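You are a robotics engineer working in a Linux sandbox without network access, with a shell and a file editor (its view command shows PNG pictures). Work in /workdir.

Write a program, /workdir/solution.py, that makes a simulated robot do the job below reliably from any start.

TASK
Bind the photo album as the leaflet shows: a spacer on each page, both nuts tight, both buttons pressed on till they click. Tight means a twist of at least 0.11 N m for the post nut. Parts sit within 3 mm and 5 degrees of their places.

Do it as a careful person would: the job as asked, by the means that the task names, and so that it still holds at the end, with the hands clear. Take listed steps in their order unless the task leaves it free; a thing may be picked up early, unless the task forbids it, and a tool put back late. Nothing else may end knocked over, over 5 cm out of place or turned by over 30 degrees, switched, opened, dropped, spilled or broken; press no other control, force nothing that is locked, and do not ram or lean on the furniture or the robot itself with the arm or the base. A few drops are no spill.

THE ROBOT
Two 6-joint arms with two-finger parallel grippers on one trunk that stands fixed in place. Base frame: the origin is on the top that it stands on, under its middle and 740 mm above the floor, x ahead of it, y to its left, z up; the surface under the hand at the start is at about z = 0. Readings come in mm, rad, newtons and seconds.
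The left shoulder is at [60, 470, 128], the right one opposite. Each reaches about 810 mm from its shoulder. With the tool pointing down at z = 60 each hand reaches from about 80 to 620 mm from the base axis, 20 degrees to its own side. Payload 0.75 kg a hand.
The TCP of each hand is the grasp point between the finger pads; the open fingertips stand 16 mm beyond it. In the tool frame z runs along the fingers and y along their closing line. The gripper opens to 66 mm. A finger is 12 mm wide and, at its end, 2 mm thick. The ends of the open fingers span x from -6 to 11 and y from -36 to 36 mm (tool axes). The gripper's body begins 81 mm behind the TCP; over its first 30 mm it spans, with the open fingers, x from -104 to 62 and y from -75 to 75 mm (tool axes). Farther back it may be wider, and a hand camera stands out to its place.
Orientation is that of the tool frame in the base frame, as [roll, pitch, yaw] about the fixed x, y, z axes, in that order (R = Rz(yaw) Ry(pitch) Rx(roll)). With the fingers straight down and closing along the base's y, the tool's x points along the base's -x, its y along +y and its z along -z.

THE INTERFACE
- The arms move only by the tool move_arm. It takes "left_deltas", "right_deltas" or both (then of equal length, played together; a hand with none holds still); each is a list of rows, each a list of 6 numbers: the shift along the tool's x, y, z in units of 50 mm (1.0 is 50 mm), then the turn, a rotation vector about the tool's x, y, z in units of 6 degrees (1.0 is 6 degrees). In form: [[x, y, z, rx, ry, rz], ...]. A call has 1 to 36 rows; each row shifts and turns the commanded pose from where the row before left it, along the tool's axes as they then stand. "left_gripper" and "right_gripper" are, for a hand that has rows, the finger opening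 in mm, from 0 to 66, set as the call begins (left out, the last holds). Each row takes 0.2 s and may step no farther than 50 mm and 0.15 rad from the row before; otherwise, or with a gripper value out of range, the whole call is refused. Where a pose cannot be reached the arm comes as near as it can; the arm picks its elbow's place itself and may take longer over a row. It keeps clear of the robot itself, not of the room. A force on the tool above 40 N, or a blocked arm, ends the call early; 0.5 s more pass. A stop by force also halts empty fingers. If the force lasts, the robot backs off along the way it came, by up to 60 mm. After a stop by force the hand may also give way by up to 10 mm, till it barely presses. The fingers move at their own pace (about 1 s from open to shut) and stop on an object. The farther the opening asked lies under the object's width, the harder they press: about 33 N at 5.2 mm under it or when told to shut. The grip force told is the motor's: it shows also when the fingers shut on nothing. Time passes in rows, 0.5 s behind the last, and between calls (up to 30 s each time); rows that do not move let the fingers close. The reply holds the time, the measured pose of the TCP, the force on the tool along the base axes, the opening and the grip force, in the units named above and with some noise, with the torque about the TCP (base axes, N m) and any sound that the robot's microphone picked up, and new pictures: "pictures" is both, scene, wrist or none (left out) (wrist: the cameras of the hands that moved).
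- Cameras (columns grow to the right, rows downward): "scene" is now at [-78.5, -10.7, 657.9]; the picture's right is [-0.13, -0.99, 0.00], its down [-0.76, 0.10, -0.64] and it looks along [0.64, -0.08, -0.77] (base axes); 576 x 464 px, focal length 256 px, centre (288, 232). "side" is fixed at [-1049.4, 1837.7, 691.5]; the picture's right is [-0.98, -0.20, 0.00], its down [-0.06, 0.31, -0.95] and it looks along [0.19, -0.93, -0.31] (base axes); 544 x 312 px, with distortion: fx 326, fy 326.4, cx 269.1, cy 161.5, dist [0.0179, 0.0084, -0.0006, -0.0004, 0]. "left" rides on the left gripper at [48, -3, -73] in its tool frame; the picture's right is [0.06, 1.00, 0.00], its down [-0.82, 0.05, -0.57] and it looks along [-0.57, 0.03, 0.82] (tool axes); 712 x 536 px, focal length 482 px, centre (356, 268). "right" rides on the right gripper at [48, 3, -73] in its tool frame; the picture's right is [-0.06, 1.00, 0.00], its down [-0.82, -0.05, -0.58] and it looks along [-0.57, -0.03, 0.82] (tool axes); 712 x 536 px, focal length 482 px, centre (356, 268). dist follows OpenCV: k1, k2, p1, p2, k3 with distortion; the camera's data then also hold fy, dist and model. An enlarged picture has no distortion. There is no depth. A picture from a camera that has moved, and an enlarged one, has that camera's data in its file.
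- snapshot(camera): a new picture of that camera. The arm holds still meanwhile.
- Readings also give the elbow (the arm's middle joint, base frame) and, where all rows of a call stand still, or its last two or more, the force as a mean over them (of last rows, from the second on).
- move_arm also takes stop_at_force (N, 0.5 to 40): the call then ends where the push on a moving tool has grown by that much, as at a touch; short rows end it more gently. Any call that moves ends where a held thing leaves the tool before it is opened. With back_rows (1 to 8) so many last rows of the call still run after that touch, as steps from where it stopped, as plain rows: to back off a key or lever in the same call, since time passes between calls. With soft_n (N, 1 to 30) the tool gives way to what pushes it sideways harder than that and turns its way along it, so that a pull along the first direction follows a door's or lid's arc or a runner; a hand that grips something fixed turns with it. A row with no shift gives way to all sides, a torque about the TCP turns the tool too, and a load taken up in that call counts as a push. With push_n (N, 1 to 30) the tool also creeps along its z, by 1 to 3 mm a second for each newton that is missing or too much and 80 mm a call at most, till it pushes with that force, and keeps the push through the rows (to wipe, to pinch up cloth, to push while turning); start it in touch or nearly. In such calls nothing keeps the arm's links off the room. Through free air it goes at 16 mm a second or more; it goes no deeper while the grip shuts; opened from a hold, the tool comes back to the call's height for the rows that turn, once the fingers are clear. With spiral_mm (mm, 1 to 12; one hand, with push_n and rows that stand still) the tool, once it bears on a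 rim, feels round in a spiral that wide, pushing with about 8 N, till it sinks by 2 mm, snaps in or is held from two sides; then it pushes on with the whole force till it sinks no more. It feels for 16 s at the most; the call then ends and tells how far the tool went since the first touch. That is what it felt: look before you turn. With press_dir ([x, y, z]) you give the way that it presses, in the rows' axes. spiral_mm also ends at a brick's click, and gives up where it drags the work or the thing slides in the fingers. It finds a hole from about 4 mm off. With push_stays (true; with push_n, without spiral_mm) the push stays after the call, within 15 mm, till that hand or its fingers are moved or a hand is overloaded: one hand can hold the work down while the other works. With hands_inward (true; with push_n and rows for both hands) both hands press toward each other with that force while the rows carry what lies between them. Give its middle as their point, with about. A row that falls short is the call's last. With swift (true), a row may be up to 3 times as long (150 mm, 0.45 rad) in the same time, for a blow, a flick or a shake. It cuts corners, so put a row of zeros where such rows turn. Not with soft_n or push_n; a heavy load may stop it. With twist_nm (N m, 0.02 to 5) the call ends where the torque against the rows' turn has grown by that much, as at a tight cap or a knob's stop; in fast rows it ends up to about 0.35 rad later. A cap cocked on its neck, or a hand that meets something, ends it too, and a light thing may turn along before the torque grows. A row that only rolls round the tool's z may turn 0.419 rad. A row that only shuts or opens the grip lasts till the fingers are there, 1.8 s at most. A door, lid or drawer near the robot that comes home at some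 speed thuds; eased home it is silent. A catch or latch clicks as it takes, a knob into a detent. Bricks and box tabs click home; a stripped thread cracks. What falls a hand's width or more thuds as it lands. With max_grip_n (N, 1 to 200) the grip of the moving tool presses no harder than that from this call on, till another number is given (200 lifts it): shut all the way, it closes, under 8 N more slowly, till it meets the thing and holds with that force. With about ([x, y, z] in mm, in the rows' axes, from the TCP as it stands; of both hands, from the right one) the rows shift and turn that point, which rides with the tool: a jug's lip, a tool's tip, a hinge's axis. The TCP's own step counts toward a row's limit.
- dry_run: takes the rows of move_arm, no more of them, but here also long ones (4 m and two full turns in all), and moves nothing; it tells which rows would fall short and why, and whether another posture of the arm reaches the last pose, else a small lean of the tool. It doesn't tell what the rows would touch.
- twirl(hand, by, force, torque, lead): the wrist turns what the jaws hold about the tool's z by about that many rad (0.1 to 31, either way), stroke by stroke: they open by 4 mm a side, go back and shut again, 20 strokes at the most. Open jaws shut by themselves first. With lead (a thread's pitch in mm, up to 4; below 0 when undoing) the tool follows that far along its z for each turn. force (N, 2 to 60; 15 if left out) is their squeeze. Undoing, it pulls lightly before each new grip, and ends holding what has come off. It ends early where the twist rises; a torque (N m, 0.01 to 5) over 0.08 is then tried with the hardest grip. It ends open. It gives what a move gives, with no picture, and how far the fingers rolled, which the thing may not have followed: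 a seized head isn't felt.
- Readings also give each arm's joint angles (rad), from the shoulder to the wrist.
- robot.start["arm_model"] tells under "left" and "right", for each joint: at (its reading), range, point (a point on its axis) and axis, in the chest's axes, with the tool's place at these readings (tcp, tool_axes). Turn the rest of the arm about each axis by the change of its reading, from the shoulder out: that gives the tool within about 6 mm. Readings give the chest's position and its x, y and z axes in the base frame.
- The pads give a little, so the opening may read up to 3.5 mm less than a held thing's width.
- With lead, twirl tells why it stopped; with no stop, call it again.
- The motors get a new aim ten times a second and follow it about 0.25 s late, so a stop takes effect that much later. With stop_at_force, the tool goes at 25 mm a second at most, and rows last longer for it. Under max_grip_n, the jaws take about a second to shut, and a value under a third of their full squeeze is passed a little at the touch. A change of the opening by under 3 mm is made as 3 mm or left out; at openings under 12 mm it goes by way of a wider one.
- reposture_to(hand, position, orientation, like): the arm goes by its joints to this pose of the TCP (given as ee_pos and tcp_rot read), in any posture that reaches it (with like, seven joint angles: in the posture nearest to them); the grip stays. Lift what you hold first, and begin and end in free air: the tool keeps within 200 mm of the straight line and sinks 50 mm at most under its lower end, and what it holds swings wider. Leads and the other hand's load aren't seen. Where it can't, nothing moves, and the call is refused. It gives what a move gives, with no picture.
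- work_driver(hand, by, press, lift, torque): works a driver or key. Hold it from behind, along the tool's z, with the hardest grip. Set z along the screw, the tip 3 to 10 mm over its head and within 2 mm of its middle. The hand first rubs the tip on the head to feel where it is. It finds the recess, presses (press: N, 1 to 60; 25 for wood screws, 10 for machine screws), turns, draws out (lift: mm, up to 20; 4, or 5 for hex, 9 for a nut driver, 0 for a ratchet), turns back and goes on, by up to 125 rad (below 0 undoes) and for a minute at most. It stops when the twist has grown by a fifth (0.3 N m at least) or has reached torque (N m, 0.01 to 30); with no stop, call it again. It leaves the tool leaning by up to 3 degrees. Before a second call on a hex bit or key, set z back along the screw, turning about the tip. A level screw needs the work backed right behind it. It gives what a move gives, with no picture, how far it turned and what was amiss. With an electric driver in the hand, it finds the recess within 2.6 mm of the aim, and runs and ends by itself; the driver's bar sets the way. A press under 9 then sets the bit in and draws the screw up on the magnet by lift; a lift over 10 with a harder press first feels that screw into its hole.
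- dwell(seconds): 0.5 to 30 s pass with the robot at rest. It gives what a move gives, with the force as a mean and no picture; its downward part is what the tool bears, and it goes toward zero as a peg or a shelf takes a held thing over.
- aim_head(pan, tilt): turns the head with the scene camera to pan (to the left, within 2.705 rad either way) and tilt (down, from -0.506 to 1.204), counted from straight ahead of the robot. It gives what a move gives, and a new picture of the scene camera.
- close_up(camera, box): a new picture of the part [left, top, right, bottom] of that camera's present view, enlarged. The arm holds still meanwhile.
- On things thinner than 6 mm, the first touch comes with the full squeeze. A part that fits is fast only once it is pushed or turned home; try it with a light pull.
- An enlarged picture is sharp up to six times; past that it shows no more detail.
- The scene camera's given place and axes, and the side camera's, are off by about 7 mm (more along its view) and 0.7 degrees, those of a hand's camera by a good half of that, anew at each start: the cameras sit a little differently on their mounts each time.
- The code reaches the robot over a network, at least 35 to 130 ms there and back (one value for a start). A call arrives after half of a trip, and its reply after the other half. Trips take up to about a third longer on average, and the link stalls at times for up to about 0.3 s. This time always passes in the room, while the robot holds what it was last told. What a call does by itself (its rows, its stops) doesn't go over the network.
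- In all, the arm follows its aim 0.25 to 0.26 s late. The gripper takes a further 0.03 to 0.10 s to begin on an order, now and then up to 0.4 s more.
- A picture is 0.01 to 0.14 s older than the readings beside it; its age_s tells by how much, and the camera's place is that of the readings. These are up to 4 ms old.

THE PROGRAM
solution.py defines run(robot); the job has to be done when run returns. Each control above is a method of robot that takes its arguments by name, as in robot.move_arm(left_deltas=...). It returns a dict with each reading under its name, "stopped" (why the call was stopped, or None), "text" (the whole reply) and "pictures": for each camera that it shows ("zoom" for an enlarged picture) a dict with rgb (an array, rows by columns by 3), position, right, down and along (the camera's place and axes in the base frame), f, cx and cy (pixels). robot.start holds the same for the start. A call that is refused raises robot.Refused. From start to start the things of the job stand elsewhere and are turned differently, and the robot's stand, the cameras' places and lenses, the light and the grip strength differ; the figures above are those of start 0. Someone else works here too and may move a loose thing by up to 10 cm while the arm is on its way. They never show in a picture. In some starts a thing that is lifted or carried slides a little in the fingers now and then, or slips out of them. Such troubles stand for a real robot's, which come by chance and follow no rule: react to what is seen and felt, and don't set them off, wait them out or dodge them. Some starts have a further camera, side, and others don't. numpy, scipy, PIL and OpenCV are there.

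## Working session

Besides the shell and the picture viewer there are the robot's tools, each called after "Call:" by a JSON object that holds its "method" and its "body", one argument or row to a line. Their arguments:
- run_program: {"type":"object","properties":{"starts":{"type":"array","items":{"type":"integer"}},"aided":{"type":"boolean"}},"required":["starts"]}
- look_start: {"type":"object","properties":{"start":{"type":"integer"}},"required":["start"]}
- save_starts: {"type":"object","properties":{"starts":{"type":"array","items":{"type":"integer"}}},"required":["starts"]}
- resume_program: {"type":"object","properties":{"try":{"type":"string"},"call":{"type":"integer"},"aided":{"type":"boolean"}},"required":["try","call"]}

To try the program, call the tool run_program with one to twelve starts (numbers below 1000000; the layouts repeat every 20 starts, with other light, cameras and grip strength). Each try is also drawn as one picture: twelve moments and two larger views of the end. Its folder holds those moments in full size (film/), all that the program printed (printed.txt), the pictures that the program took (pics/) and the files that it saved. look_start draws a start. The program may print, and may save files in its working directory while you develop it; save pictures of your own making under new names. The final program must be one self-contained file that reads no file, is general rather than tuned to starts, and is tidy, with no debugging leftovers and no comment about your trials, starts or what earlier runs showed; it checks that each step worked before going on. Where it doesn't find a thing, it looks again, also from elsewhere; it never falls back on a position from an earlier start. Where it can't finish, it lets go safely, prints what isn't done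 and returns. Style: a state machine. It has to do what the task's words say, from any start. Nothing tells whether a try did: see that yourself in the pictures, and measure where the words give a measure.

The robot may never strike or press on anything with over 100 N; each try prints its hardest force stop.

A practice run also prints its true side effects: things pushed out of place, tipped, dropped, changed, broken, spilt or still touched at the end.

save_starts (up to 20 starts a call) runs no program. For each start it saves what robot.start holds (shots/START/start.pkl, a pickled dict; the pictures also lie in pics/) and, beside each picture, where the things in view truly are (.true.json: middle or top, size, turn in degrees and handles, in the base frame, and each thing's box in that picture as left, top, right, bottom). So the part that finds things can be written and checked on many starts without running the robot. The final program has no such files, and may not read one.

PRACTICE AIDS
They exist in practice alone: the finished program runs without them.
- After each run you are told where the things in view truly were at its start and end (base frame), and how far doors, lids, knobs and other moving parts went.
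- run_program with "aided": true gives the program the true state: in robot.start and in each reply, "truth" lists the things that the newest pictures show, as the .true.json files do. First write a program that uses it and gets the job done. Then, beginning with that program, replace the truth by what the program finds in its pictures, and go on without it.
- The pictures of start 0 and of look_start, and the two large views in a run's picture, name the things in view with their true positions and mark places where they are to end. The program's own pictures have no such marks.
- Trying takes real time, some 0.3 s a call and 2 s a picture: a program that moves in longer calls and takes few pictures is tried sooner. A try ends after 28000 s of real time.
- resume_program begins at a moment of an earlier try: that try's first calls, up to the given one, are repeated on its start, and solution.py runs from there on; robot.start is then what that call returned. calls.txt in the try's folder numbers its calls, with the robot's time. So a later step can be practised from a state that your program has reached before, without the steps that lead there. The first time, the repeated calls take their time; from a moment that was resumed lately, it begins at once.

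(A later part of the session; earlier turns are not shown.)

Call:
{"method": "run_program", "body": {
  "starts": [0,3,8,6,13,11,17,1,5,14,16,19],
  "aided": true
}}

```text
start 0: the program ran to its end; ended at 1315 s after 769 calls; force stops 0; side effects: none; picture: runs/024_start0/film.png
truly, at the start (base frame, mm): album page middle [352.0, -279.0, 19.0], turned -89.0 degrees; spacer strip middle [405.0, 392.0, 18.0], turned 0.0 degrees; album page middle [270.0, 222.0, 19.0], turned -90.0 degrees; spacer strip middle [405.0, 362.0, 18.0], turned 0.0 degrees; album page middle [450.0, 222.0, 19.0], turned -90.0 degrees; spacer strip middle [405.0, 332.0, 18.0], turned 0.0 degrees; album page middle [262.0, -280.0, 19.0], turned -89.0 degrees; spacer strip middle [398.0, -395.0, 18.0], turned 1.0 degrees; album page middle [360.0, 222.0, 19.0], turned -90.0 degrees; spacer strip middle [399.0, -437.0, 18.0], turned 1.0 degrees; front cover middle [442.0, -278.0, 21.0], turned -89.0 degrees; post nut middle [292.0, 370.0, 14.0], turned -90.0 degrees; post nut middle [163.0, 148.0, 7.0], turned -20.0 degrees; snap button middle [305.0, -477.0, 6.0], turned -11.0 degrees; snap button middle [174.0, -208.0, 6.0], turned -5.0 degrees; back cover middle [375.0, -30.0, 39.0], turned -90.0 degrees
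truly, at the end (base frame, mm): album page middle [376.0, -29.0, 24.0], turned -90.0 degrees; spacer strip middle [398.0, -30.0, 35.0], turned -90.0 degrees; album page middle [376.0, -29.0, 29.0], turned -90.0 degrees; spacer strip middle [398.0, -29.0, 40.0], turned -90.0 degrees; album page middle [376.0, -30.0, 34.0], turned -90.0 degrees; spacer strip middle [398.0, -29.0, 45.0], turned -90.0 degrees; album page middle [376.0, -30.0, 39.0], turned -90.0 degrees; spacer strip middle [398.0, -29.0, 25.0], turned 90.0 degrees; album page middle [376.0, -29.0, 44.0], turned -90.0 degrees; spacer strip middle [398.0, -30.0, 30.0], turned 90.0 degrees; front cover middle [376.0, -28.0, 51.0], turned -91.0 degrees; post nut middle [398.0, 31.0, 57.0], turned 139.0 degrees; post nut middle [398.0, -89.0, 57.0], turned -74.0 degrees; snap button middle [366.0, 30.0, 56.0], turned -28.0 degrees; snap button middle [364.0, -86.0, 56.0], turned -50.0 degrees; right page board middle [353.0, -327.0, 8.0], turned -89.0 degrees
the red button, pick: the fingers do not come down beside it
the red button, pick: the fingers do not come down beside it
the red button, pick: the fingers do not come down beside it
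the red button, pick: the fingers do not come down beside it
the red button, pick: the fingers do not come down beside it
The album is bound.

start 3: the program ran to its end; ended at 1228 s after 740 calls; force stops 0; side effects: none; picture: runs/024_start3/film.png
truly, at the start (base frame, mm): album page middle [342.0, -280.0, 19.0], turned -82.0 degrees; spacer strip middle [405.0, 392.0, 18.0], turned 0.0 degrees; album page middle [270.0, 222.0, 19.0], turned -90.0 degrees; spacer strip middle [405.0, 362.0, 18.0], turned 0.0 degrees; album page middle [450.0, 222.0, 19.0], turned -90.0 degrees; spacer strip middle [405.0, 332.0, 18.0], turned 0.0 degrees; album page middle [253.0, -292.0, 19.0], turned -82.0 degrees; spacer strip middle [402.0, -389.0, 18.0], turned 8.0 degrees; album page middle [360.0, 222.0, 19.0], turned -90.0 degrees; spacer strip middle [408.0, -430.0, 18.0], turned 8.0 degrees; front cover middle [432.0, -268.0, 21.0], turned -82.0 degrees; post nut middle [292.0, 370.0, 14.0], turned -90.0 degrees; post nut middle [78.0, 307.0, 7.0], turned -131.0 degrees; snap button middle [329.0, -479.0, 9.0], turned -34.0 degrees; snap button middle [107.0, -334.0, 6.0], turned -99.0 degrees; back cover middle [375.0, -30.0, 39.0], turned -90.0 degrees
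truly, at the end (base frame, mm): album page middle [374.0, -29.0, 24.0], turned -90.0 degrees; spacer strip middle [396.0, -29.0, 25.0], turned -90.0 degrees; album page middle [375.0, -29.0, 29.0], turned -90.0 degrees; spacer strip middle [397.0, -29.0, 30.0], turned -90.0 degrees; album page middle [375.0, -29.0, 34.0], turned -90.0 degrees; spacer strip middle [397.0, -30.0, 35.0], turned -90.0 degrees; album page middle [375.0, -30.0, 39.0], turned -90.0 degrees; spacer strip middle [397.0, -30.0, 45.0], turned 90.0 degrees; album page middle [375.0, -30.0, 44.0], turned -90.0 degrees; spacer strip middle [396.0, -30.0, 40.0], turned 90.0 degrees; front cover middle [375.0, -30.0, 51.0], turned -90.0 degrees; post nut middle [397.0, 30.0, 57.0], turned 155.0 degrees; post nut middle [397.0, -90.0, 57.0], turned -95.0 degrees; snap button middle [365.0, 28.0, 56.0], turned -156.0 degrees; snap button middle [364.0, -88.0, 56.0], turned -88.0 degrees; right page board middle [349.0, -327.0, 8.0], turned -82.0 degrees
the right nut, pick: it is no longer there
The album is bound.

start 8: the program ran to its end; ended at 1151 s after 708 calls; force stops 0; side effects: al button yellow is still touched; picture: runs/024_start8/film.png
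truly, at the start (base frame, mm): album page middle [350.0, -235.0, 19.0], turned -87.0 degrees; spacer strip middle [405.0, 433.0, 18.0], turned 1.0 degrees; album page middle [274.0, 260.0, 19.0], turned -89.0 degrees; spacer strip middle [406.0, 403.0, 18.0], turned 1.0 degrees; album page middle [454.0, 264.0, 19.0], turned -89.0 degrees; spacer strip middle [407.0, 373.0, 18.0], turned 1.0 degrees; album page middle [260.0, -239.0, 19.0], turned -87.0 degrees; spacer strip middle [401.0, -348.0, 18.0], turned 3.0 degrees; album page middle [364.0, 262.0, 19.0], turned -89.0 degrees; spacer strip middle [403.0, -390.0, 18.0], turned 3.0 degrees; front cover middle [440.0, -230.0, 21.0], turned -87.0 degrees; post nut middle [293.0, 409.0, 14.0], turned -89.0 degrees; post nut middle [216.0, 279.0, 9.0], turned 17.0 degrees; snap button middle [290.0, -433.0, 10.0], turned 106.0 degrees; snap button middle [52.0, -165.0, 6.0], turned 67.0 degrees; back cover middle [375.0, 20.0, 39.0], turned -90.0 degrees
truly, at the end (base frame, mm): album page middle [247.0, -273.0, 144.0], turned -91.0 degrees; spacer strip middle [270.0, -274.0, 159.0], turned -91.0 degrees; album page middle [248.0, -274.0, 149.0], turned -91.0 degrees; spacer strip middle [270.0, -273.0, 144.0], turned -91.0 degrees; album page middle [248.0, -273.0, 154.0], turned -91.0 degrees; spacer strip middle [269.0, -274.0, 149.0], turned -91.0 degrees; album page middle [248.0, -273.0, 159.0], turned -91.0 degrees; spacer strip middle [270.0, -274.0, 154.0], turned 89.0 degrees; album page middle [249.0, -273.0, 164.0], turned -91.0 degrees; spacer strip middle [270.0, -273.0, 164.0], turned 89.0 degrees; front cover middle [248.0, -273.0, 171.0], turned -91.0 degrees; post nut middle [272.0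, -214.0, 175.0], turned 136.0 degrees; post nut middle [270.0, -334.0, 176.0], turned -99.0 degrees; snap button middle [238.0, -215.0, 176.0], turned 137.0 degrees; snap button middle [237.0, -331.0, 177.0], turned -103.0 degrees; back cover middle [248.0, -274.0, 158.0], turned -91.0 degrees
the yellow button, press: row 2 steps farther than a row can; nothing moved
the yellow button, recover: row 2 steps farther than a row can; nothing moved
the yellow button, recover: row 2 steps farther than a row can; nothing moved
the yellow button, recover: row 2 steps farther than a row can; nothing moved
the yellow button, recover: row 2 steps farther than a row can; nothing moved
the yellow button, recover: row 2 steps farther than a row can; nothing moved
the yellow button, recover: row 2 steps farther than a row can; nothing moved
the yellow button, recover: row 2 steps farther than a row can; nothing moved
the yellow button, recover: row 2 steps farther than a row can; nothing moved
the yellow button, recover: row 2 steps farther than a row can; nothing moved
the yellow button, recover: row 2 steps farther than a row can; nothing moved
Not done: the yellow button.

start 6: the program ran to its end; ended at 982 s after 780 calls; force stops 0; side effects: none; picture: runs/024_start6/film.png
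truly, at the start (base frame, mm): album page middle [305.0, -258.0, 19.0], turned -86.0 degrees; spacer strip middle [355.0, 442.0, 18.0], turned 0.0 degrees; album page middle [220.0, 272.0, 19.0], turned -90.0 degrees; spacer strip middle [355.0, 412.0, 18.0], turned 0.0 degrees; album page middle [400.0, 272.0, 19.0], turned -90.0 degrees; spacer strip middle [355.0, 382.0, 18.0], turned 0.0 degrees; album page middle [215.0, -264.0, 19.0], turned -86.0 degrees; spacer strip middle [357.0, -371.0, 18.0], turned 4.0 degrees; album page middle [310.0, 272.0, 19.0], turned -90.0 degrees; spacer strip middle [360.0, -413.0, 18.0], turned 4.0 degrees; front cover middle [395.0, -253.0, 21.0], turned -86.0 degrees; post nut middle [243.0, 443.0, 14.0], turned 73.0 degrees; post nut middle [158.0, 366.0, 7.0], turned 56.0 degrees; snap button middle [248.0, -402.0, 13.0], turned -86.0 degrees; snap button middle [108.0, -173.0, 6.0], turned 85.0 degrees; back cover middle [325.0, 20.0, 39.0], turned -90.0 degrees
truly, at the end (base frame, mm): album page middle [325.0, 20.0, 24.0], turned -90.0 degrees; spacer strip middle [347.0, 20.0, 35.0], turned -90.0 degrees; album page middle [325.0, 20.0, 29.0], turned -90.0 degrees; spacer strip middle [347.0, 20.0, 30.0], turned -90.0 degrees; album page middle [325.0, 21.0, 34.0], turned -90.0 degrees; spacer strip middle [347.0, 19.0, 25.0], turned -89.0 degrees; album page middle [325.0, 19.0, 39.0], turned -90.0 degrees; spacer strip middle [347.0, 21.0, 45.0], turned 90.0 degrees; album page middle [325.0, 21.0, 44.0], turned -90.0 degrees; spacer strip middle [347.0, 20.0, 40.0], turned 90.0 degrees; front cover middle [326.0, 19.0, 51.0], turned -90.0 degrees; post nut middle [158.0, 366.0, 7.0], turned 56.0 degrees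; snap button middle [248.0, -402.0, 13.0], turned -86.0 degrees; snap button middle [108.0, -173.0, 6.0], turned 85.0 degrees; left page board middle [310.0, 320.0, 8.0], turned -90.0 degrees; right page board middle [308.0, -306.0, 8.0], turned -86.0 degrees
the right nut, pick: the fingers do not come down beside it
the right nut, pick: the fingers do not come down beside it
the right nut, pick: the fingers do not come down beside it
the right nut, pick: the fingers do not come down beside it
the right nut, pick: the fingers do not come down beside it
the right nut, pick: the fingers do not come down beside it
the right nut, pick: the fingers do not come down beside it
the right nut, pick: the fingers do not come down beside it
the right nut, pick: the fingers do not come down beside it
Not done: the right nut, the red button, the yellow button.

start 13: the program ran to its end; ended at 1181 s after 734 calls; force stops 0; side effects: al button red is still touched; picture: runs/024_start13/film.png
truly, at the start (base frame, mm): album page middle [350.0, -254.0, 19.0], turned -91.0 degrees; spacer strip middle [409.0, 385.0, 18.0], turned 0.0 degrees; album page middle [276.0, 214.0, 19.0], turned -90.0 degrees; spacer strip middle [410.0, 355.0, 18.0], turned 0.0 degrees; album page middle [456.0, 215.0, 19.0], turned -90.0 degrees; spacer strip middle [410.0, 325.0, 18.0], turned 0.0 degrees; album page middle [260.0, -253.0, 19.0], turned -91.0 degrees; spacer strip middle [393.0, -371.0, 18.0], turned -1.0 degrees; album page middle [366.0, 215.0, 19.0], turned -90.0 degrees; spacer strip middle [392.0, -413.0, 18.0], turned -1.0 degrees; front cover middle [440.0, -255.0, 21.0], turned -91.0 degrees; post nut middle [297.0, 362.0, 14.0], turned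 -90.0 degrees; post nut middle [216.0, 276.0, 8.0], turned -85.0 degrees; snap button middle [392.0, -478.0, 6.0], turned -62.0 degrees; snap button middle [115.0, -254.0, 6.0], turned 108.0 degrees; back cover middle [375.0, -30.0, 39.0], turned -90.0 degrees
truly, at the end (base frame, mm): album page middle [255.0, 270.0, 148.0], turned -91.0 degrees; spacer strip middle [278.0, 269.0, 155.0], turned -91.0 degrees; album page middle [256.0, 270.0, 153.0], turned -90.0 degrees; spacer strip middle [278.0, 269.0, 150.0], turned -91.0 degrees; album page middle [256.0, 269.0, 158.0], turned -91.0 degrees; spacer strip middle [277.0, 270.0, 160.0], turned -91.0 degrees; album page middle [256.0, 270.0, 163.0], turned -91.0 degrees; spacer strip middle [277.0, 270.0, 170.0], turned 90.0 degrees; album page middle [256.0, 270.0, 168.0], turned -91.0 degrees; spacer strip middle [277.0, 270.0, 165.0], turned 89.0 degrees; front cover middle [255.0, 270.0, 175.0], turned -90.0 degrees; post nut middle [277.0, 330.0, 182.0], turned 155.0 degrees; post nut middle [276.0, 210.0, 182.0], turned 174.0 degrees; snap button middle [244.0, 329.0, 180.0], turned 79.0 degrees; snap button middle [115.0, -254.0, 6.0], turned 108.0 degrees; back cover middle [255.0, 270.0, 163.0], turned -91.0 degrees
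the red button, press: row 2 steps farther than a row can; nothing moved
the red button, recover: row 2 steps farther than a row can; nothing moved
the red button, recover: row 2 steps farther than a row can; nothing moved
the red button, recover: row 2 steps farther than a row can; nothing moved
the red button, recover: row 2 steps farther than a row can; nothing moved
the red button, recover: row 2 steps farther than a row can; nothing moved
the red button, recover: row 2 steps farther than a row can; nothing moved
the red button, recover: row 2 steps farther than a row can; nothing moved
the red button, recover: row 2 steps farther than a row can; nothing moved
the red button, recover: row 2 steps farther than a row can; nothing moved
the red button, recover: row 2 steps farther than a row can; nothing moved
Not done: the red button, the yellow button.

start 11: the program ran to its end; ended at 1199 s after 692 calls; force stops 0; side effects: none; picture: runs/024_start11/film.png
truly, at the start (base frame, mm): album page middle [355.0, -291.0, 19.0], turned -92.0 degrees; spacer strip middle [411.0, 393.0, 18.0], turned -1.0 degrees; album page middle [274.0, 225.0, 19.0], turned -91.0 degrees; spacer strip middle [411.0, 363.0, 18.0], turned -1.0 degrees; album page middle [454.0, 223.0, 19.0], turned -91.0 degrees; spacer strip middle [410.0, 333.0, 18.0], turned -1.0 degrees; album page middle [266.0, -288.0, 19.0], turned -92.0 degrees; spacer strip middle [397.0, -408.0, 18.0], turned -2.0 degrees; album page middle [364.0, 224.0, 19.0], turned -91.0 degrees; spacer strip middle [396.0, -450.0, 18.0], turned -2.0 degrees; front cover middle [445.0, -294.0, 21.0], turned -92.0 degrees; post nut middle [298.0, 373.0, 14.0], turned -91.0 degrees;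 post nut middle [120.0, 154.0, 7.0], turned 151.0 degrees; snap button middle [331.0, -485.0, 10.0], turned 169.0 degrees; snap button middle [115.0, -267.0, 6.0], turned 78.0 degrees; back cover middle [375.0, -30.0, 39.0], turned -90.0 degrees
truly, at the end (base frame, mm): album page middle [375.0, -30.0, 24.0], turned -90.0 degrees; spacer strip middle [398.0, -30.0, 25.0], turned -90.0 degrees; album page middle [375.0, -30.0, 29.0], turned -90.0 degrees; spacer strip middle [397.0, -30.0, 30.0], turned -90.0 degrees; album page middle [375.0, -30.0, 34.0], turned -90.0 degrees; spacer strip middle [397.0, -30.0, 35.0], turned -90.0 degrees; album page middle [376.0, -30.0, 39.0], turned -90.0 degrees; spacer strip middle [398.0, -30.0, 40.0], turned 90.0 degrees; album page middle [375.0, -30.0, 44.0], turned -90.0 degrees; spacer strip middle [398.0, -30.0, 45.0], turned 90.0 degrees; front cover middle [376.0, -30.0, 51.0], turned -90.0 degrees; post nut middle [397.0, 30.0, 57.0], turned 140.0 degrees; post nut middle [397.0, -90.0, 57.0], turned 54.0 degrees; snap button middle [365.0, 28.0, 56.0], turned -133.0 degrees; snap button middle [365.0, -88.0, 56.0], turned 23.0 degrees; right page board middle [354.0, -339.0, 8.0], turned -92.0 degrees
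The album is bound.

start 17: the program ran to its end; ended at 1306 s after 784 calls; force stops 0; side effects: none; picture: runs/024_start17/film.png
truly, at the start (base frame, mm): album page middle [355.0, -284.0, 19.0], turned -93.0 degrees; spacer strip middle [405.0, 392.0, 18.0], turned 0.0 degrees; album page middle [270.0, 222.0, 19.0], turned -90.0 degrees; spacer strip middle [405.0, 362.0, 18.0], turned 0.0 degrees; album page middle [450.0, 222.0, 19.0], turned -90.0 degrees; spacer strip middle [405.0, 332.0, 18.0], turned 0.0 degrees; album page middle [266.0, -280.0, 19.0], turned -93.0 degrees; spacer strip middle [395.0, -402.0, 18.0], turned -3.0 degrees; album page middle [360.0, 222.0, 19.0], turned -90.0 degrees; spacer strip middle [393.0, -444.0, 18.0], turned -3.0 degrees; front cover middle [445.0, -289.0, 21.0], turned -93.0 degrees; post nut middle [290.0, 419.0, 8.0], turned -76.0 degrees; post nut middle [112.0, 308.0, 7.0], turned 123.0 degrees; snap button middle [346.0, -481.0, 9.0], turned 75.0 degrees; snap button middle [118.0, -275.0, 6.0], turned -36.0 degrees; back cover middle [375.0, -30.0, 39.0], turned -90.0 degrees
truly, at the end (base frame, mm): album page middle [375.0, -30.0, 24.0], turned -90.0 degrees; spacer strip middle [398.0, -30.0, 25.0], turned -90.0 degrees; album page middle [375.0, -29.0, 29.0], turned -90.0 degrees; spacer strip middle [397.0, -29.0, 30.0], turned -90.0 degrees; album page middle [375.0, -29.0, 34.0], turned -90.0 degrees; spacer strip middle [397.0, -29.0, 35.0], turned -90.0 degrees; album page middle [376.0, -29.0, 39.0], turned -90.0 degrees; spacer strip middle [397.0, -30.0, 40.0], turned 90.0 degrees; album page middle [376.0, -30.0, 44.0], turned -90.0 degrees; spacer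 strip middle [397.0, -30.0, 45.0], turned 90.0 degrees; front cover middle [375.0, -30.0, 51.0], turned -90.0 degrees; post nut middle [397.0, 30.0, 57.0], turned -127.0 degrees; post nut middle [397.0, -90.0, 57.0], turned 136.0 degrees; snap button middle [364.0, 28.0, 56.0], turned 141.0 degrees; snap button middle [365.0, -88.0, 56.0], turned -96.0 degrees; right page board middle [353.0, -332.0, 8.0], turned -93.0 degrees
the right nut, pick: it has left the fingers
The album is bound.

start 1: the program ran to its end; ended at 1295 s after 753 calls; force stops 0; side effects: none; picture: runs/024_start1/film.png
truly, at the start (base frame, mm): album page middle [306.0, -205.0, 19.0], turned -87.0 degrees; spacer strip middle [359.0, 467.0, 18.0], turned 0.0 degrees; album page middle [225.0, 297.0, 19.0], turned -90.0 degrees; spacer strip middle [359.0, 437.0, 18.0], turned 0.0 degrees; album page middle [405.0, 298.0, 19.0], turned -90.0 degrees; spacer strip middle [359.0, 407.0, 18.0], turned 0.0 degrees; album page middle [217.0, -210.0, 19.0], turned -87.0 degrees; spacer strip middle [357.0, -319.0, 18.0], turned 3.0 degrees; album page middle [315.0, 297.0, 19.0], turned -90.0 degrees; spacer strip middle [360.0, -361.0, 18.0], turned 3.0 degrees; front cover middle [396.0, -200.0, 21.0], turned -87.0 degrees; post nut middle [246.0, 445.0, 14.0], turned -90.0 degrees; post nut middle [34.0, 226.0, 7.0], turned 50.0 degrees; snap button middle [248.0, -348.0, 13.0], turned -87.0 degrees; snap button middle [60.0, -181.0, 6.0], turned 9.0 degrees; back cover middle [325.0, 20.0, 39.0], turned -90.0 degrees
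truly, at the end (base frame, mm): album page middle [326.0, 20.0, 24.0], turned -90.0 degrees; spacer strip middle [348.0, 20.0, 35.0], turned -90.0 degrees; album page middle [326.0, 20.0, 29.0], turned -90.0 degrees; spacer strip middle [348.0, 20.0, 30.0], turned -90.0 degrees; album page middle [326.0, 20.0, 34.0], turned -90.0 degrees; spacer strip middle [348.0, 20.0, 25.0], turned -90.0 degrees; album page middle [326.0, 20.0, 39.0], turned -90.0 degrees; spacer strip middle [348.0, 21.0, 45.0], turned 90.0 degrees; album page middle [326.0, 21.0, 44.0], turned -90.0 degrees; spacer strip middle [348.0, 21.0, 40.0], turned 90.0 degrees; front cover middle [326.0, 20.0, 51.0], turned -90.0 degrees; post nut middle [348.0, 80.0, 57.0], turned 153.0 degrees; post nut middle [348.0, -40.0, 57.0], turned 71.0 degrees; snap button middle [315.0, 78.0, 56.0], turned 24.0 degrees; snap button middle [315.0, -38.0, 56.0], turned -82.0 degrees; left page board middle [314.0, 345.0, 8.0], turned -90.0 degrees
the left nut, pick: it is no longer there
The album is bound.

start 5: the program ran to its end; ended at 1321 s after 804 calls; force stops 0; side effects: none; picture: runs/024_start5/film.png
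truly, at the start (base frame, mm): album page middle [349.0, -288.0, 19.0], turned -84.0 degrees; spacer strip middle [410.0, 409.0, 18.0], turned -3.0 degrees; album page middle [266.0, 246.0, 19.0], turned -93.0 degrees; spacer strip middle [408.0, 379.0, 18.0], turned -3.0 degrees; album page middle [446.0, 237.0, 19.0], turned -93.0 degrees; spacer strip middle [407.0, 349.0, 18.0], turned -3.0 degrees; album page middle [259.0, -296.0, 19.0], turned -84.0 degrees; spacer strip middle [405.0, -399.0, 18.0], turned 6.0 degrees; album page middle [356.0, 242.0, 19.0], turned -93.0 degrees; spacer strip middle [409.0, -441.0, 18.0], turned 6.0 degrees; front cover middle [438.0, -279.0, 21.0], turned -84.0 degrees; post nut middle [296.0, 393.0, 14.0], turned -93.0 degrees; post nut middle [171.0, 341.0, 7.0], turned 114.0 degrees; snap button middle [297.0, -433.0, 13.0], turned -84.0 degrees; snap button middle [248.0, -468.0, 13.0], turned 96.0 degrees; back cover middle [375.0, -30.0, 39.0], turned -90.0 degrees
truly, at the end (base frame, mm): album page middle [376.0, -30.0, 24.0], turned -90.0 degrees; spacer strip middle [397.0, -30.0, 40.0], turned -90.0 degrees; album page middle [375.0, -29.0, 29.0], turned -90.0 degrees; spacer strip middle [397.0, -30.0, 25.0], turned -90.0 degrees; album page middle [374.0, -29.0, 34.0], turned -90.0 degrees; spacer strip middle [397.0, -29.0, 35.0], turned -90.0 degrees; album page middle [375.0, -29.0, 39.0], turned -90.0 degrees; spacer strip middle [397.0, -29.0, 30.0], turned 90.0 degrees; album page middle [376.0, -30.0, 44.0], turned -90.0 degrees; spacer strip middle [397.0, -30.0, 45.0], turned 90.0 degrees; front cover middle [375.0, -30.0, 51.0], turned -90.0 degrees; post nut middle [397.0, 30.0, 57.0], turned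 134.0 degrees; post nut middle [397.0, -90.0, 57.0], turned 31.0 degrees; snap button middle [364.0, 28.0, 56.0], turned 35.0 degrees; snap button middle [364.0, -88.0, 56.0], turned 147.0 degrees; right page board middle [353.0, -336.0, 8.0], turned -85.0 degrees
The album is bound.

start 14: the program ran to its end; ended at 1150 s after 683 calls; force stops 0; side effects: none; picture: runs/024_start14/film.png
truly, at the start (base frame, mm): album page middle [360.0, -282.0, 19.0], turned -90.0 degrees; spacer strip middle [407.0, 376.0, 18.0], turned -2.0 degrees; album page middle [265.0, 212.0, 19.0], turned -92.0 degrees; spacer strip middle [405.0, 346.0, 18.0], turned -2.0 degrees; album page middle [445.0, 205.0, 19.0], turned -92.0 degrees; spacer strip middle [404.0, 316.0, 18.0], turned -2.0 degrees; album page middle [270.0, -282.0, 19.0], turned -90.0 degrees; spacer strip middle [405.0, -398.0, 18.0], turned 0.0 degrees; album page middle [355.0, 208.0, 19.0], turned -92.0 degrees; spacer strip middle [405.0, -440.0, 18.0], turned 0.0 degrees; front cover middle [450.0, -282.0, 21.0], turned -90.0 degrees; post nut middle [293.0, 359.0, 14.0], turned -92.0 degrees; post nut middle [166.0, 161.0, 7.0], turned -8.0 degrees; snap button middle [294.0, -422.0, 13.0], turned -90.0 degrees; snap button middle [168.0, -365.0, 6.0], turned -74.0 degrees; back cover middle [375.0, -30.0, 39.0], turned -90.0 degrees
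truly, at the end (base frame, mm): album page middle [375.0, -30.0, 24.0], turned -90.0 degrees; spacer strip middle [397.0, -29.0, 25.0], turned -90.0 degrees; album page middle [376.0, -30.0, 29.0], turned -90.0 degrees; spacer strip middle [397.0, -30.0, 30.0], turned -90.0 degrees; album page middle [376.0, -29.0, 34.0], turned -90.0 degrees; spacer strip middle [397.0, -29.0, 35.0], turned -90.0 degrees; album page middle [375.0, -30.0, 39.0], turned -89.0 degrees; spacer strip middle [397.0, -30.0, 40.0], turned 91.0 degrees; album page middle [375.0, -30.0, 44.0], turned -90.0 degrees; spacer strip middle [397.0, -30.0, 45.0], turned 90.0 degrees; front cover middle [375.0, -30.0, 51.0], turned -90.0 degrees; post nut middle [397.0, 30.0, 57.0], turned 121.0 degrees; post nut middle [397.0, -90.0, 57.0], turned -72.0 degrees; snap button middle [364.0, 28.0, 56.0], turned 37.0 degrees; snap button middle [364.0, -88.0, 56.0], turned -112.0 degrees; right page board middle [360.0, -330.0, 8.0], turned -90.0 degrees
The album is bound.

start 16: the program ran to its end; ended at 1222 s after 741 calls; force stops 0; side effects: al button red is still touched; picture: runs/024_start16/film.png
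truly, at the start (base frame, mm): album page middle [363.0, -255.0, 19.0], turned -90.0 degrees; spacer strip middle [405.0, 392.0, 18.0], turned 0.0 degrees; album page middle [270.0, 222.0, 19.0], turned -90.0 degrees; spacer strip middle [405.0, 362.0, 18.0], turned 0.0 degrees; album page middle [450.0, 222.0, 19.0], turned -90.0 degrees; spacer strip middle [405.0, 332.0, 18.0], turned 0.0 degrees; album page middle [273.0, -256.0, 19.0], turned -90.0 degrees; spacer strip middle [409.0, -371.0, 18.0], turned 0.0 degrees; album page middle [360.0, 222.0, 19.0], turned -90.0 degrees; spacer strip middle [409.0, -413.0, 18.0], turned 0.0 degrees; front cover middle [453.0, -254.0, 21.0], turned -90.0 degrees; post nut middle [292.0, 370.0, 14.0], turned -90.0 degrees; post nut middle [98.0, 326.0, 7.0], turned -103.0 degrees; snap button middle [298.0, -396.0, 13.0], turned -90.0 degrees; snap button middle [229.0, -425.0, 13.0], turned 7.0 degrees; right page board middle [363.0, -303.0, 8.0], turned -90.0 degrees
truly, at the end (base frame, mm): album page middle [248.0, 270.0, 141.0], turned -88.0 degrees; spacer strip middle [270.0, 272.0, 142.0], turned -88.0 degrees; album page middle [249.0, 271.0, 146.0], turned -89.0 degrees; spacer strip middle [270.0, 272.0, 147.0], turned -89.0 degrees; album page middle [249.0, 271.0, 151.0], turned -89.0 degrees; spacer strip middle [270.0, 272.0, 152.0], turned -89.0 degrees; album page middle [249.0, 271.0, 156.0], turned -89.0 degrees; spacer strip middle [270.0, 271.0, 162.0], turned 91.0 degrees; album page middle [249.0, 271.0, 161.0], turned -89.0 degrees; spacer strip middle [270.0, 272.0, 157.0], turned 91.0 degrees; front cover middle [248.0, 271.0, 168.0], turned -89.0 degrees; post nut middle [269.0, 331.0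, 174.0], turned 132.0 degrees; post nut middle [272.0, 211.0, 173.0], turned -138.0 degrees; snap button middle [236.0, 329.0, 174.0], turned 24.0 degrees; snap button middle [229.0, -425.0, 13.0], turned 7.0 degrees; back cover middle [248.0, 271.0, 156.0], turned -89.0 degrees
the spacer on the yellow page, push: a place is out of the reach of the left hand
the spacer on the yellow page, push: a place is out of the reach of the left hand
the red button, press: row 2 steps farther than a row can; nothing moved
the red button, recover: row 2 steps farther than a row can; nothing moved
the red button, recover: row 2 steps farther than a row can; nothing moved
the red button, recover: row 2 steps farther than a row can; nothing moved
the red button, recover: row 2 steps farther than a row can; nothing moved
the red button, recover: row 2 steps farther than a row can; nothing moved
the red button, recover: row 2 steps farther than a row can; nothing moved
the red button, recover: row 2 steps farther than a row can; nothing moved
the red button, recover: row 2 steps farther than a row can; nothing moved
the red button, recover: row 2 steps farther than a row can; nothing moved
the red button, recover: row 2 steps farther than a row can; nothing moved
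Not done: the red button, the yellow button.

start 19: the program ran to its end; ended at 1268 s after 760 calls; force stops 0; side effects: none; picture: runs/024_start19/film.png
truly, at the start (base frame, mm): album page middle [360.0, -282.0, 19.0], turned -90.0 degrees; spacer strip middle [405.0, 392.0, 18.0], turned 0.0 degrees; album page middle [270.0, 222.0, 19.0], turned -90.0 degrees; spacer strip middle [405.0, 362.0, 18.0], turned 0.0 degrees; album page middle [450.0, 222.0, 19.0], turned -90.0 degrees; spacer strip middle [405.0, 332.0, 18.0], turned 0.0 degrees; album page middle [270.0, -282.0, 19.0], turned -90.0 degrees; spacer strip middle [405.0, -398.0, 18.0], turned 0.0 degrees; album page middle [360.0, 222.0, 19.0], turned -90.0 degrees; spacer strip middle [405.0, -440.0, 18.0], turned 0.0 degrees; front cover middle [450.0, -282.0, 21.0], turned -90.0 degrees; post nut middle [293.0, 337.0, 14.0], turned -23.0 degrees; post nut middle [141.0, 203.0, 7.0], turned -61.0 degrees; snap button middle [294.0, -422.0, 13.0], turned -90.0 degrees; snap button middle [180.0, -389.0, 6.0], turned 55.0 degrees; back cover middle [375.0, -30.0, 39.0], turned -90.0 degrees
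truly, at the end (base frame, mm): album page middle [375.0, -30.0, 24.0], turned -90.0 degrees; spacer strip middle [397.0, -30.0, 35.0], turned -90.0 degrees; album page middle [376.0, -30.0, 29.0], turned -90.0 degrees; spacer strip middle [397.0, -29.0, 40.0], turned -90.0 degrees; album page middle [375.0, -30.0, 34.0], turned -90.0 degrees; spacer strip middle [397.0, -29.0, 45.0], turned -90.0 degrees; album page middle [375.0, -29.0, 39.0], turned -90.0 degrees; spacer strip middle [398.0, -30.0, 25.0], turned 90.0 degrees; album page middle [375.0, -29.0, 44.0], turned -90.0 degrees; spacer strip middle [397.0, -30.0, 30.0], turned 90.0 degrees; front cover middle [375.0, -30.0, 51.0], turned -90.0 degrees; post nut middle [397.0, 31.0, 57.0], turned -160.0 degrees; post nut middle [397.0, -89.0, 57.0], turned -140.0 degrees; snap button middle [364.0, 28.0, 56.0], turned 14.0 degrees; snap button middle [364.0, -88.0, 56.0], turned 29.0 degrees; right page board middle [360.0, -330.0, 8.0], turned -90.0 degrees
the front cover, pick: stopped in row 4 (right hand): the held thing left the tool; the commanded pose is now the measured one
the left nut, run_down: stopped in row 8 (left hand): the held thing left the tool; the commanded pose is now the measured one
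The album is bound.
```

```bash
cd /workdir; cp solution.py bak/sol_024.py; for s in 8 13 16; do grep -B7 -m1 "steps farther" runs/024_start$s/dbg.txt | cut -c1-200; done; echo; grep -h -A1 "pressed" runs/024_start*/dbg.txt | grep -v "^--" | cut -c1-170 | head -50
```

```text
[693] held 0.71 22 1.0 [-0.18 -0.01 -0.66 -0.    0.   -0.  ] 24.7 17.9
[693]   holes [ 1.44 -0.84 -5.46] [ True] [3.8 4.5 6.5]
[693] == PRESS the yellow button clock 1139.3
[694]   pressed 14 [ 1.58  0.07 -6.65] [0.6, -1.1, 15.8] 0
[695]   reply move_arm {'heard': 'snap'}
[695]   pressed 26 [ 1.85  0.28 -7.54] [-3.1, -3.7, 29.1] 1
[695]     rise from [375.62 -37.92  69.8 ] 89.8 [-3.1 -3.7 29.1] [ -9.91  13.58 -50.69  -5.62  -3.54   0.16]
[695] SETBACK row 2 steps farther than a row can; nothing moved
[719] held 1.0 30 1.0 [-0.01  0.    0.03  0.    0.    0.  ] 24.7 19.5
[719]   holes [ 0.79  0.28 -4.31] [ True] [ 3.6 -4.8  6.9]
[719] == PRESS the red button clock 1169.9
[720]   pressed 14 [ 0.23 -0.54 -7.71] [0.3, 0.7, 15.2] 0
[721]   reply move_arm {'heard': 'snap'}
[721]   pressed 26 [ 1.93 -0.72 -9.31] [-3.7, 4.7, 28.6] 1
[721]     rise from [369.63  28.7   67.98] 87.98 [-3.7  4.7 28.6] [-11.24 -12.01 -51.3    5.25  -4.07  -0.21]
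[721] SETBACK row 2 steps farther than a row can; nothing moved
[726] held 1.0 34 1.0 [ 0.08  0.01  0.25 -0.   -0.    0.  ] 24.7 20.1
[726]   holes [ 0.95  0.84 -4.58] [ True] [ 1.  -1.6  2.6]
[726] == PRESS the red button clock 1209.8
[727]   pressed 14 [-0.78 -0.45 -6.35] [1.2, 0.6, 14.9] 0
[728]   reply move_arm {'heard': 'snap'}
[728]   pressed 26 [ 0.6  -0.42 -7.39] [-5.0, 9.7, 27.6] 1
[728]     rise from [362.62  22.39  69.95] 89.95 [-5.   9.7 27.6] [ -8.29 -14.76 -51.07   5.26  -4.05   0.33]
[728] SETBACK row 2 steps farther than a row can; nothing moved

[725]   pressed 14 [-0.25  0.09 -8.53] [-2.2, 1.8, 15.4] 1
[725]     rise from [370.29  27.85  68.78] 88.78 [-2.2  1.8 15.4] [ -9.44  -7.35 -44.89   4.26  -3.45  -0.34]
[766]   pressed 14 [ 1.04  0.34 -6.41] [-0.4, -1.1, 15.9] 1
[766]     rise from [369.65 -87.87  70.88] 90.88 [-0.4 -1.1 15.9] [ -7.59  11.34 -41.67  -4.41  -3.29  -0.1 ]
[722]   pressed 14 [ 1.91 -0.65 -7.88] [0.4, 0.7, 16.3] 1
[722]     rise from [318.06  92.22  69.44] 89.44 [ 0.4  0.7 16.3] [ -7.7  -12.25 -40.53   4.61  -3.08   0.06]
[644]   pressed 14 [ 0.86  0.15 -7.76] [0.7, -0.9, 16.6] 1
[644]     rise from [360.64  34.57  69.52] 89.52 [ 0.7 -0.9 16.6] [ -8.33  -9.57 -46.28   4.68  -3.28  -0.17]
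[689]   pressed 14 [ 1.17  0.5  -7.28] [-0.6, -1.4, 16.4] 1
[689]     rise from [362.22 -80.34  70.02] 90.02 [-0.6 -1.4 16.4] [ -5.95  13.58 -41.59  -4.41  -3.32  -0.47]
[720]   pressed 14 [ 0.23 -0.54 -7.71] [0.3, 0.7, 15.2] 0
[721]   reply move_arm {'heard': 'snap'}
[721]   pressed 26 [ 1.93 -0.72 -9.31] [-3.7, 4.7, 28.6] 1
[721]     rise from [369.63  28.7   67.98] 87.98 [-3.7  4.7 28.6] [-11.24 -12.01 -51.3    5.25  -4.07  -0.21]
[648]   pressed 14 [ 0.94 -0.26 -7.4 ] [3.5, -0.9, 15.1] 1
[648]     rise from [351.25  32.56  69.9 ] 89.9 [ 3.5 -0.9 15.1] [ -3.6  -10.17 -44.94   4.5   -3.25   0.39]
[727]   pressed 14 [-0.78 -0.45 -6.35] [1.2, 0.6, 14.9] 0
[728]   reply move_arm {'heard': 'snap'}
[728]   pressed 26 [ 0.6  -0.42 -7.39] [-5.0, 9.7, 27.6] 1
[728]     rise from [362.62  22.39  69.95] 89.95 [-5.   9.7 27.6] [ -8.29 -14.76 -51.07   5.26  -4.05   0.33]
[740]   pressed 14 [-0.15  0.75 -9.02] [0.5, 1.5, 16.3] 1
[740]     rise from [350.17  35.96  68.24] 88.24 [ 0.5  1.5 16.3] [ -6.65  -9.83 -45.79   4.74  -3.05  -0.04]
[781]   pressed 14 [-0.03  0.86 -8.45] [-2.5, -2.7, 15.9] 1
[781]     rise from [350.97 -78.9   68.84] 88.84 [-2.5 -2.7 15.9] [ -6.26  10.98 -40.94  -3.92  -3.7   -0.41]
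[727]   pressed 14 [ -1.62   0.48 -10.66] [0.4, -0.5, 17.8] 1
[727]     rise from [375.33  26.29  66.64] 86.64 [ 0.4 -0.5 17.8] [ -9.81  -8.35 -46.91   4.77  -3.38  -0.41]
[655]   pressed 14 [ 0.09 -0.79 -7.98] [-0.1, 0.0, 18.5] 1
[655]     rise from [370.16  18.21  69.31] 89.31 [-0.1  0.  18.5] [ -6.22 -10.66 -47.32   4.93  -3.3    0.1 ]
[737]   pressed 14 [-0.96  0.39 -5.21] [2.0, -0.8, 15.9] 1
[737]     rise from [368.25 -96.06  72.12] 92.12 [ 2.  -0.8 15.9] [-10.53   8.87 -42.    -4.23  -3.6    0.31]
[772]   pressed 14 [ 3.18  0.03 -6.73] [0.7, -1.4, 15.5] 1
[772]     rise from [379.63  38.29  70.6 ] 90.6 [ 0.7 -1.4 15.5] [ -7.12 -11.16 -45.42   4.62  -3.15   0.05]
[801]   pressed 14 [  3.51   0.67 -10.33] [-0.2, 1.3, 16.7] 1
[801]     rise from [379.81 -76.72  67.03] 87.03 [-0.2  1.3 16.7] [-12.27   9.64 -42.6   -4.27  -3.71   0.41]
[664]   pressed 14 [ 2.71 -0.   -7.66] [1.4, 0.2, 16.4] 1
[664]     rise from [374.26  78.11  69.69] 89.69 [ 1.4  0.2 16.4] [ -5.06 -11.36 -42.51   4.31  -3.61   0.47]
[694]   pressed 14 [ 1.58  0.07 -6.65] [0.6, -1.1, 15.8] 0
[695]   reply move_arm {'heard': 'snap'}
[695]   pressed 26 [ 1.85  0.28 -7.54] [-3.1, -3.7, 29.1] 1
[695]     rise from [375.62 -37.92  69.8 ] 89.8 [-3.1 -3.7 29.1] [ -9.91  13.58 -50.69  -5.62  -3.54   0.16]
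```

```bash
cd /workdir; grep -A42 -m1 "LOCATE the right nut" runs/024_start6/dbg.txt | cut -c1-200; echo; grep -h "down \|grasp" runs/024_start6/dbg.txt | tail -12 | sed 's/grasp \[.*\] \([0-9]* \[\)/grasp \1/' | cut -c1-100
```

```text
[480] == LOCATE the right nut clock 792.3
[483] examine the right nut [166. 373.  15.] -> 0.99 184 1.0 yellow [167.63 374.33  12.72] 2.28 0.05
[483] == PICK the right nut clock 805.5
[504]   reply dry_run {'every row is in reach': ''}
[504] grasp [0.15 0.09 0.14 0.19 0.22 0.24 0.24 0.23 0.21 0.16 0.13 0.07 0.08 0.15 0.2  0.24 0.26 0.27 0.27 0.56 0.5  0.62 0.74 0.69 0.8  0.95 0.9  1.01] 19 [138.34  15.  ]
[506] last look 1.0 52 [-0.07 -0.07  0.68 -0.13 -0.26  0.  ]
[507]     sink [ 0.65 -1.09 18.89] [ 0.1 -1.8  2.8]
[508]     sink [ 0.19 -0.5  12.38] [-0.3 -0.4  3.2]
[509]     sink [ 0.02 -0.88  7.9 ] [ 1.  -0.4  2.3]
[510]     sink [-0.28 -0.1   5.32] [-0.6  0.  10.2]
[510] down [-0.28 -0.1   5.32] [-0.6  0.  10.2]
[510] SETBACK the fingers do not come down beside it
[510] == RECOVER the right nut clock 814.1
[510]     rise from [171.7  370.31  24.36] 49.36 [-0.6  0.  10.2] [ -8.36  -1.71 -10.44   0.23  -2.57   0.26]
[511]     rise [174.41 368.84  51.95] [-0.8 -0.3 -3.7]
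[511] == LOCATE the right nut clock 815.8
[515] examine the right nut [167.55 374.26  12.72] -> 0.92 168 0.96 yellow [167.78 374.34  12.56] 2.2 0.02
[515] == PICK the right nut clock 824.8
[536]   reply dry_run {'every row is in reach': ''}
[536] grasp [0.15 0.09 0.14 0.18 0.21 0.23 0.24 0.23 0.21 0.16 0.12 0.06 0.08 0.14 0.2  0.24 0.25 0.27 0.27 0.85 0.8  0.91 1.04 0.68 0.79 0.95 0.89 1.  ] 24 [115.47  22.  ]
[538] last look 0.98 51 [-0.28 -0.21  0.79 -0.25 -0.21 -0.  ]
[539]     sink [ 0.58 -0.85 18.47] [ 0.9 -0.6  2.7]
[540]     sink [ 0.66 -1.16 11.53] [ 1.7 -0.1  1.6]
[541]     sink [-0.35 -0.18  7.12] [ 1.2 -1.   2.3]
[542]     sink [-0.57  0.42  6.03] [ 0.1 -1.7 11.6]
[542] down [-0.57  0.42  6.03] [ 0.1 -1.7 11.6]
[542] SETBACK the fingers do not come down beside it
[542] == RECOVER the right nut clock 834.1
[542]     rise from [170.07 368.14  24.15] 49.15 [ 0.1 -1.7 11.6] [ -8.96   1.4  -12.64  -0.48  -2.96   0.01]
[543]     rise [173.68 362.9   52.49] [-0.2  0.5 -4. ]
[543] == LOCATE the right nut clock 835.9
[547] examine the right nut [167.49 374.14  12.56] -> 0.9 168 0.94 yellow [167.8  374.35  13.06] 1.08 -0.0
[547] == PICK the right nut clock 845.3
[569]   reply dry_run {'every row is in reach': ''}
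[569] grasp [0.15 0.09 0.14 0.18 0.21 0.23 0.24 0.23 0.21 0.16 0.12 0.06 0.08 0.15 0.2  0.24 0.25 0.27 0.27 0.85 0.8  1.21 1.04 0.69 1.1  0.95 0.89 1.3 ] 19 [138.39  15.  ]
[571] last look 1.0 52 [-0.17  0.02  0.46  0.08 -0.14 -0.  ]
[572]     sink [ 0.32 -1.23 19.53] [ 1.6 -0.5  2.3]
[573]     sink [ 0.28 -0.12 12.57] [ 1.  -0.5  1.9]
[574]     sink [0.46 0.09 7.39] [0.6 0.  2.7]
[575]     sink [-0.47 -0.45  5.11] [-0.6 -1.4  6.8]
[576]     sink [-0.31 -0.33  4.73] [-3.6  0.3 25.4]
[576] down [-0.31 -0.33  4.73] [-3.6  0.3 25.4]
[576] SETBACK the fingers do not come down beside it

[670] grasp 19 [138.31  15.  ]
[676] down [-0.43 -0.03  5.46] [-2.4 -0.6 14.7]
[676] SETBACK the fingers do not come down beside it
[703] grasp 25 [138.35  30.  ]
[709] down [-0.36 -0.06  6.21] [ 1.5 -1.4 13.8]
[709] SETBACK the fingers do not come down beside it
[736] grasp 24 [115.37  22.  ]
[743] down [-0.68 -0.31  5.12] [-2.7 -1.1 22.9]
[743] SETBACK the fingers do not come down beside it
[771] grasp 19 [138.37  15.  ]
[777] down [-0.76  0.17  5.38] [ 0.1  1.  13.8]
[777] SETBACK the fingers do not come down beside it
```

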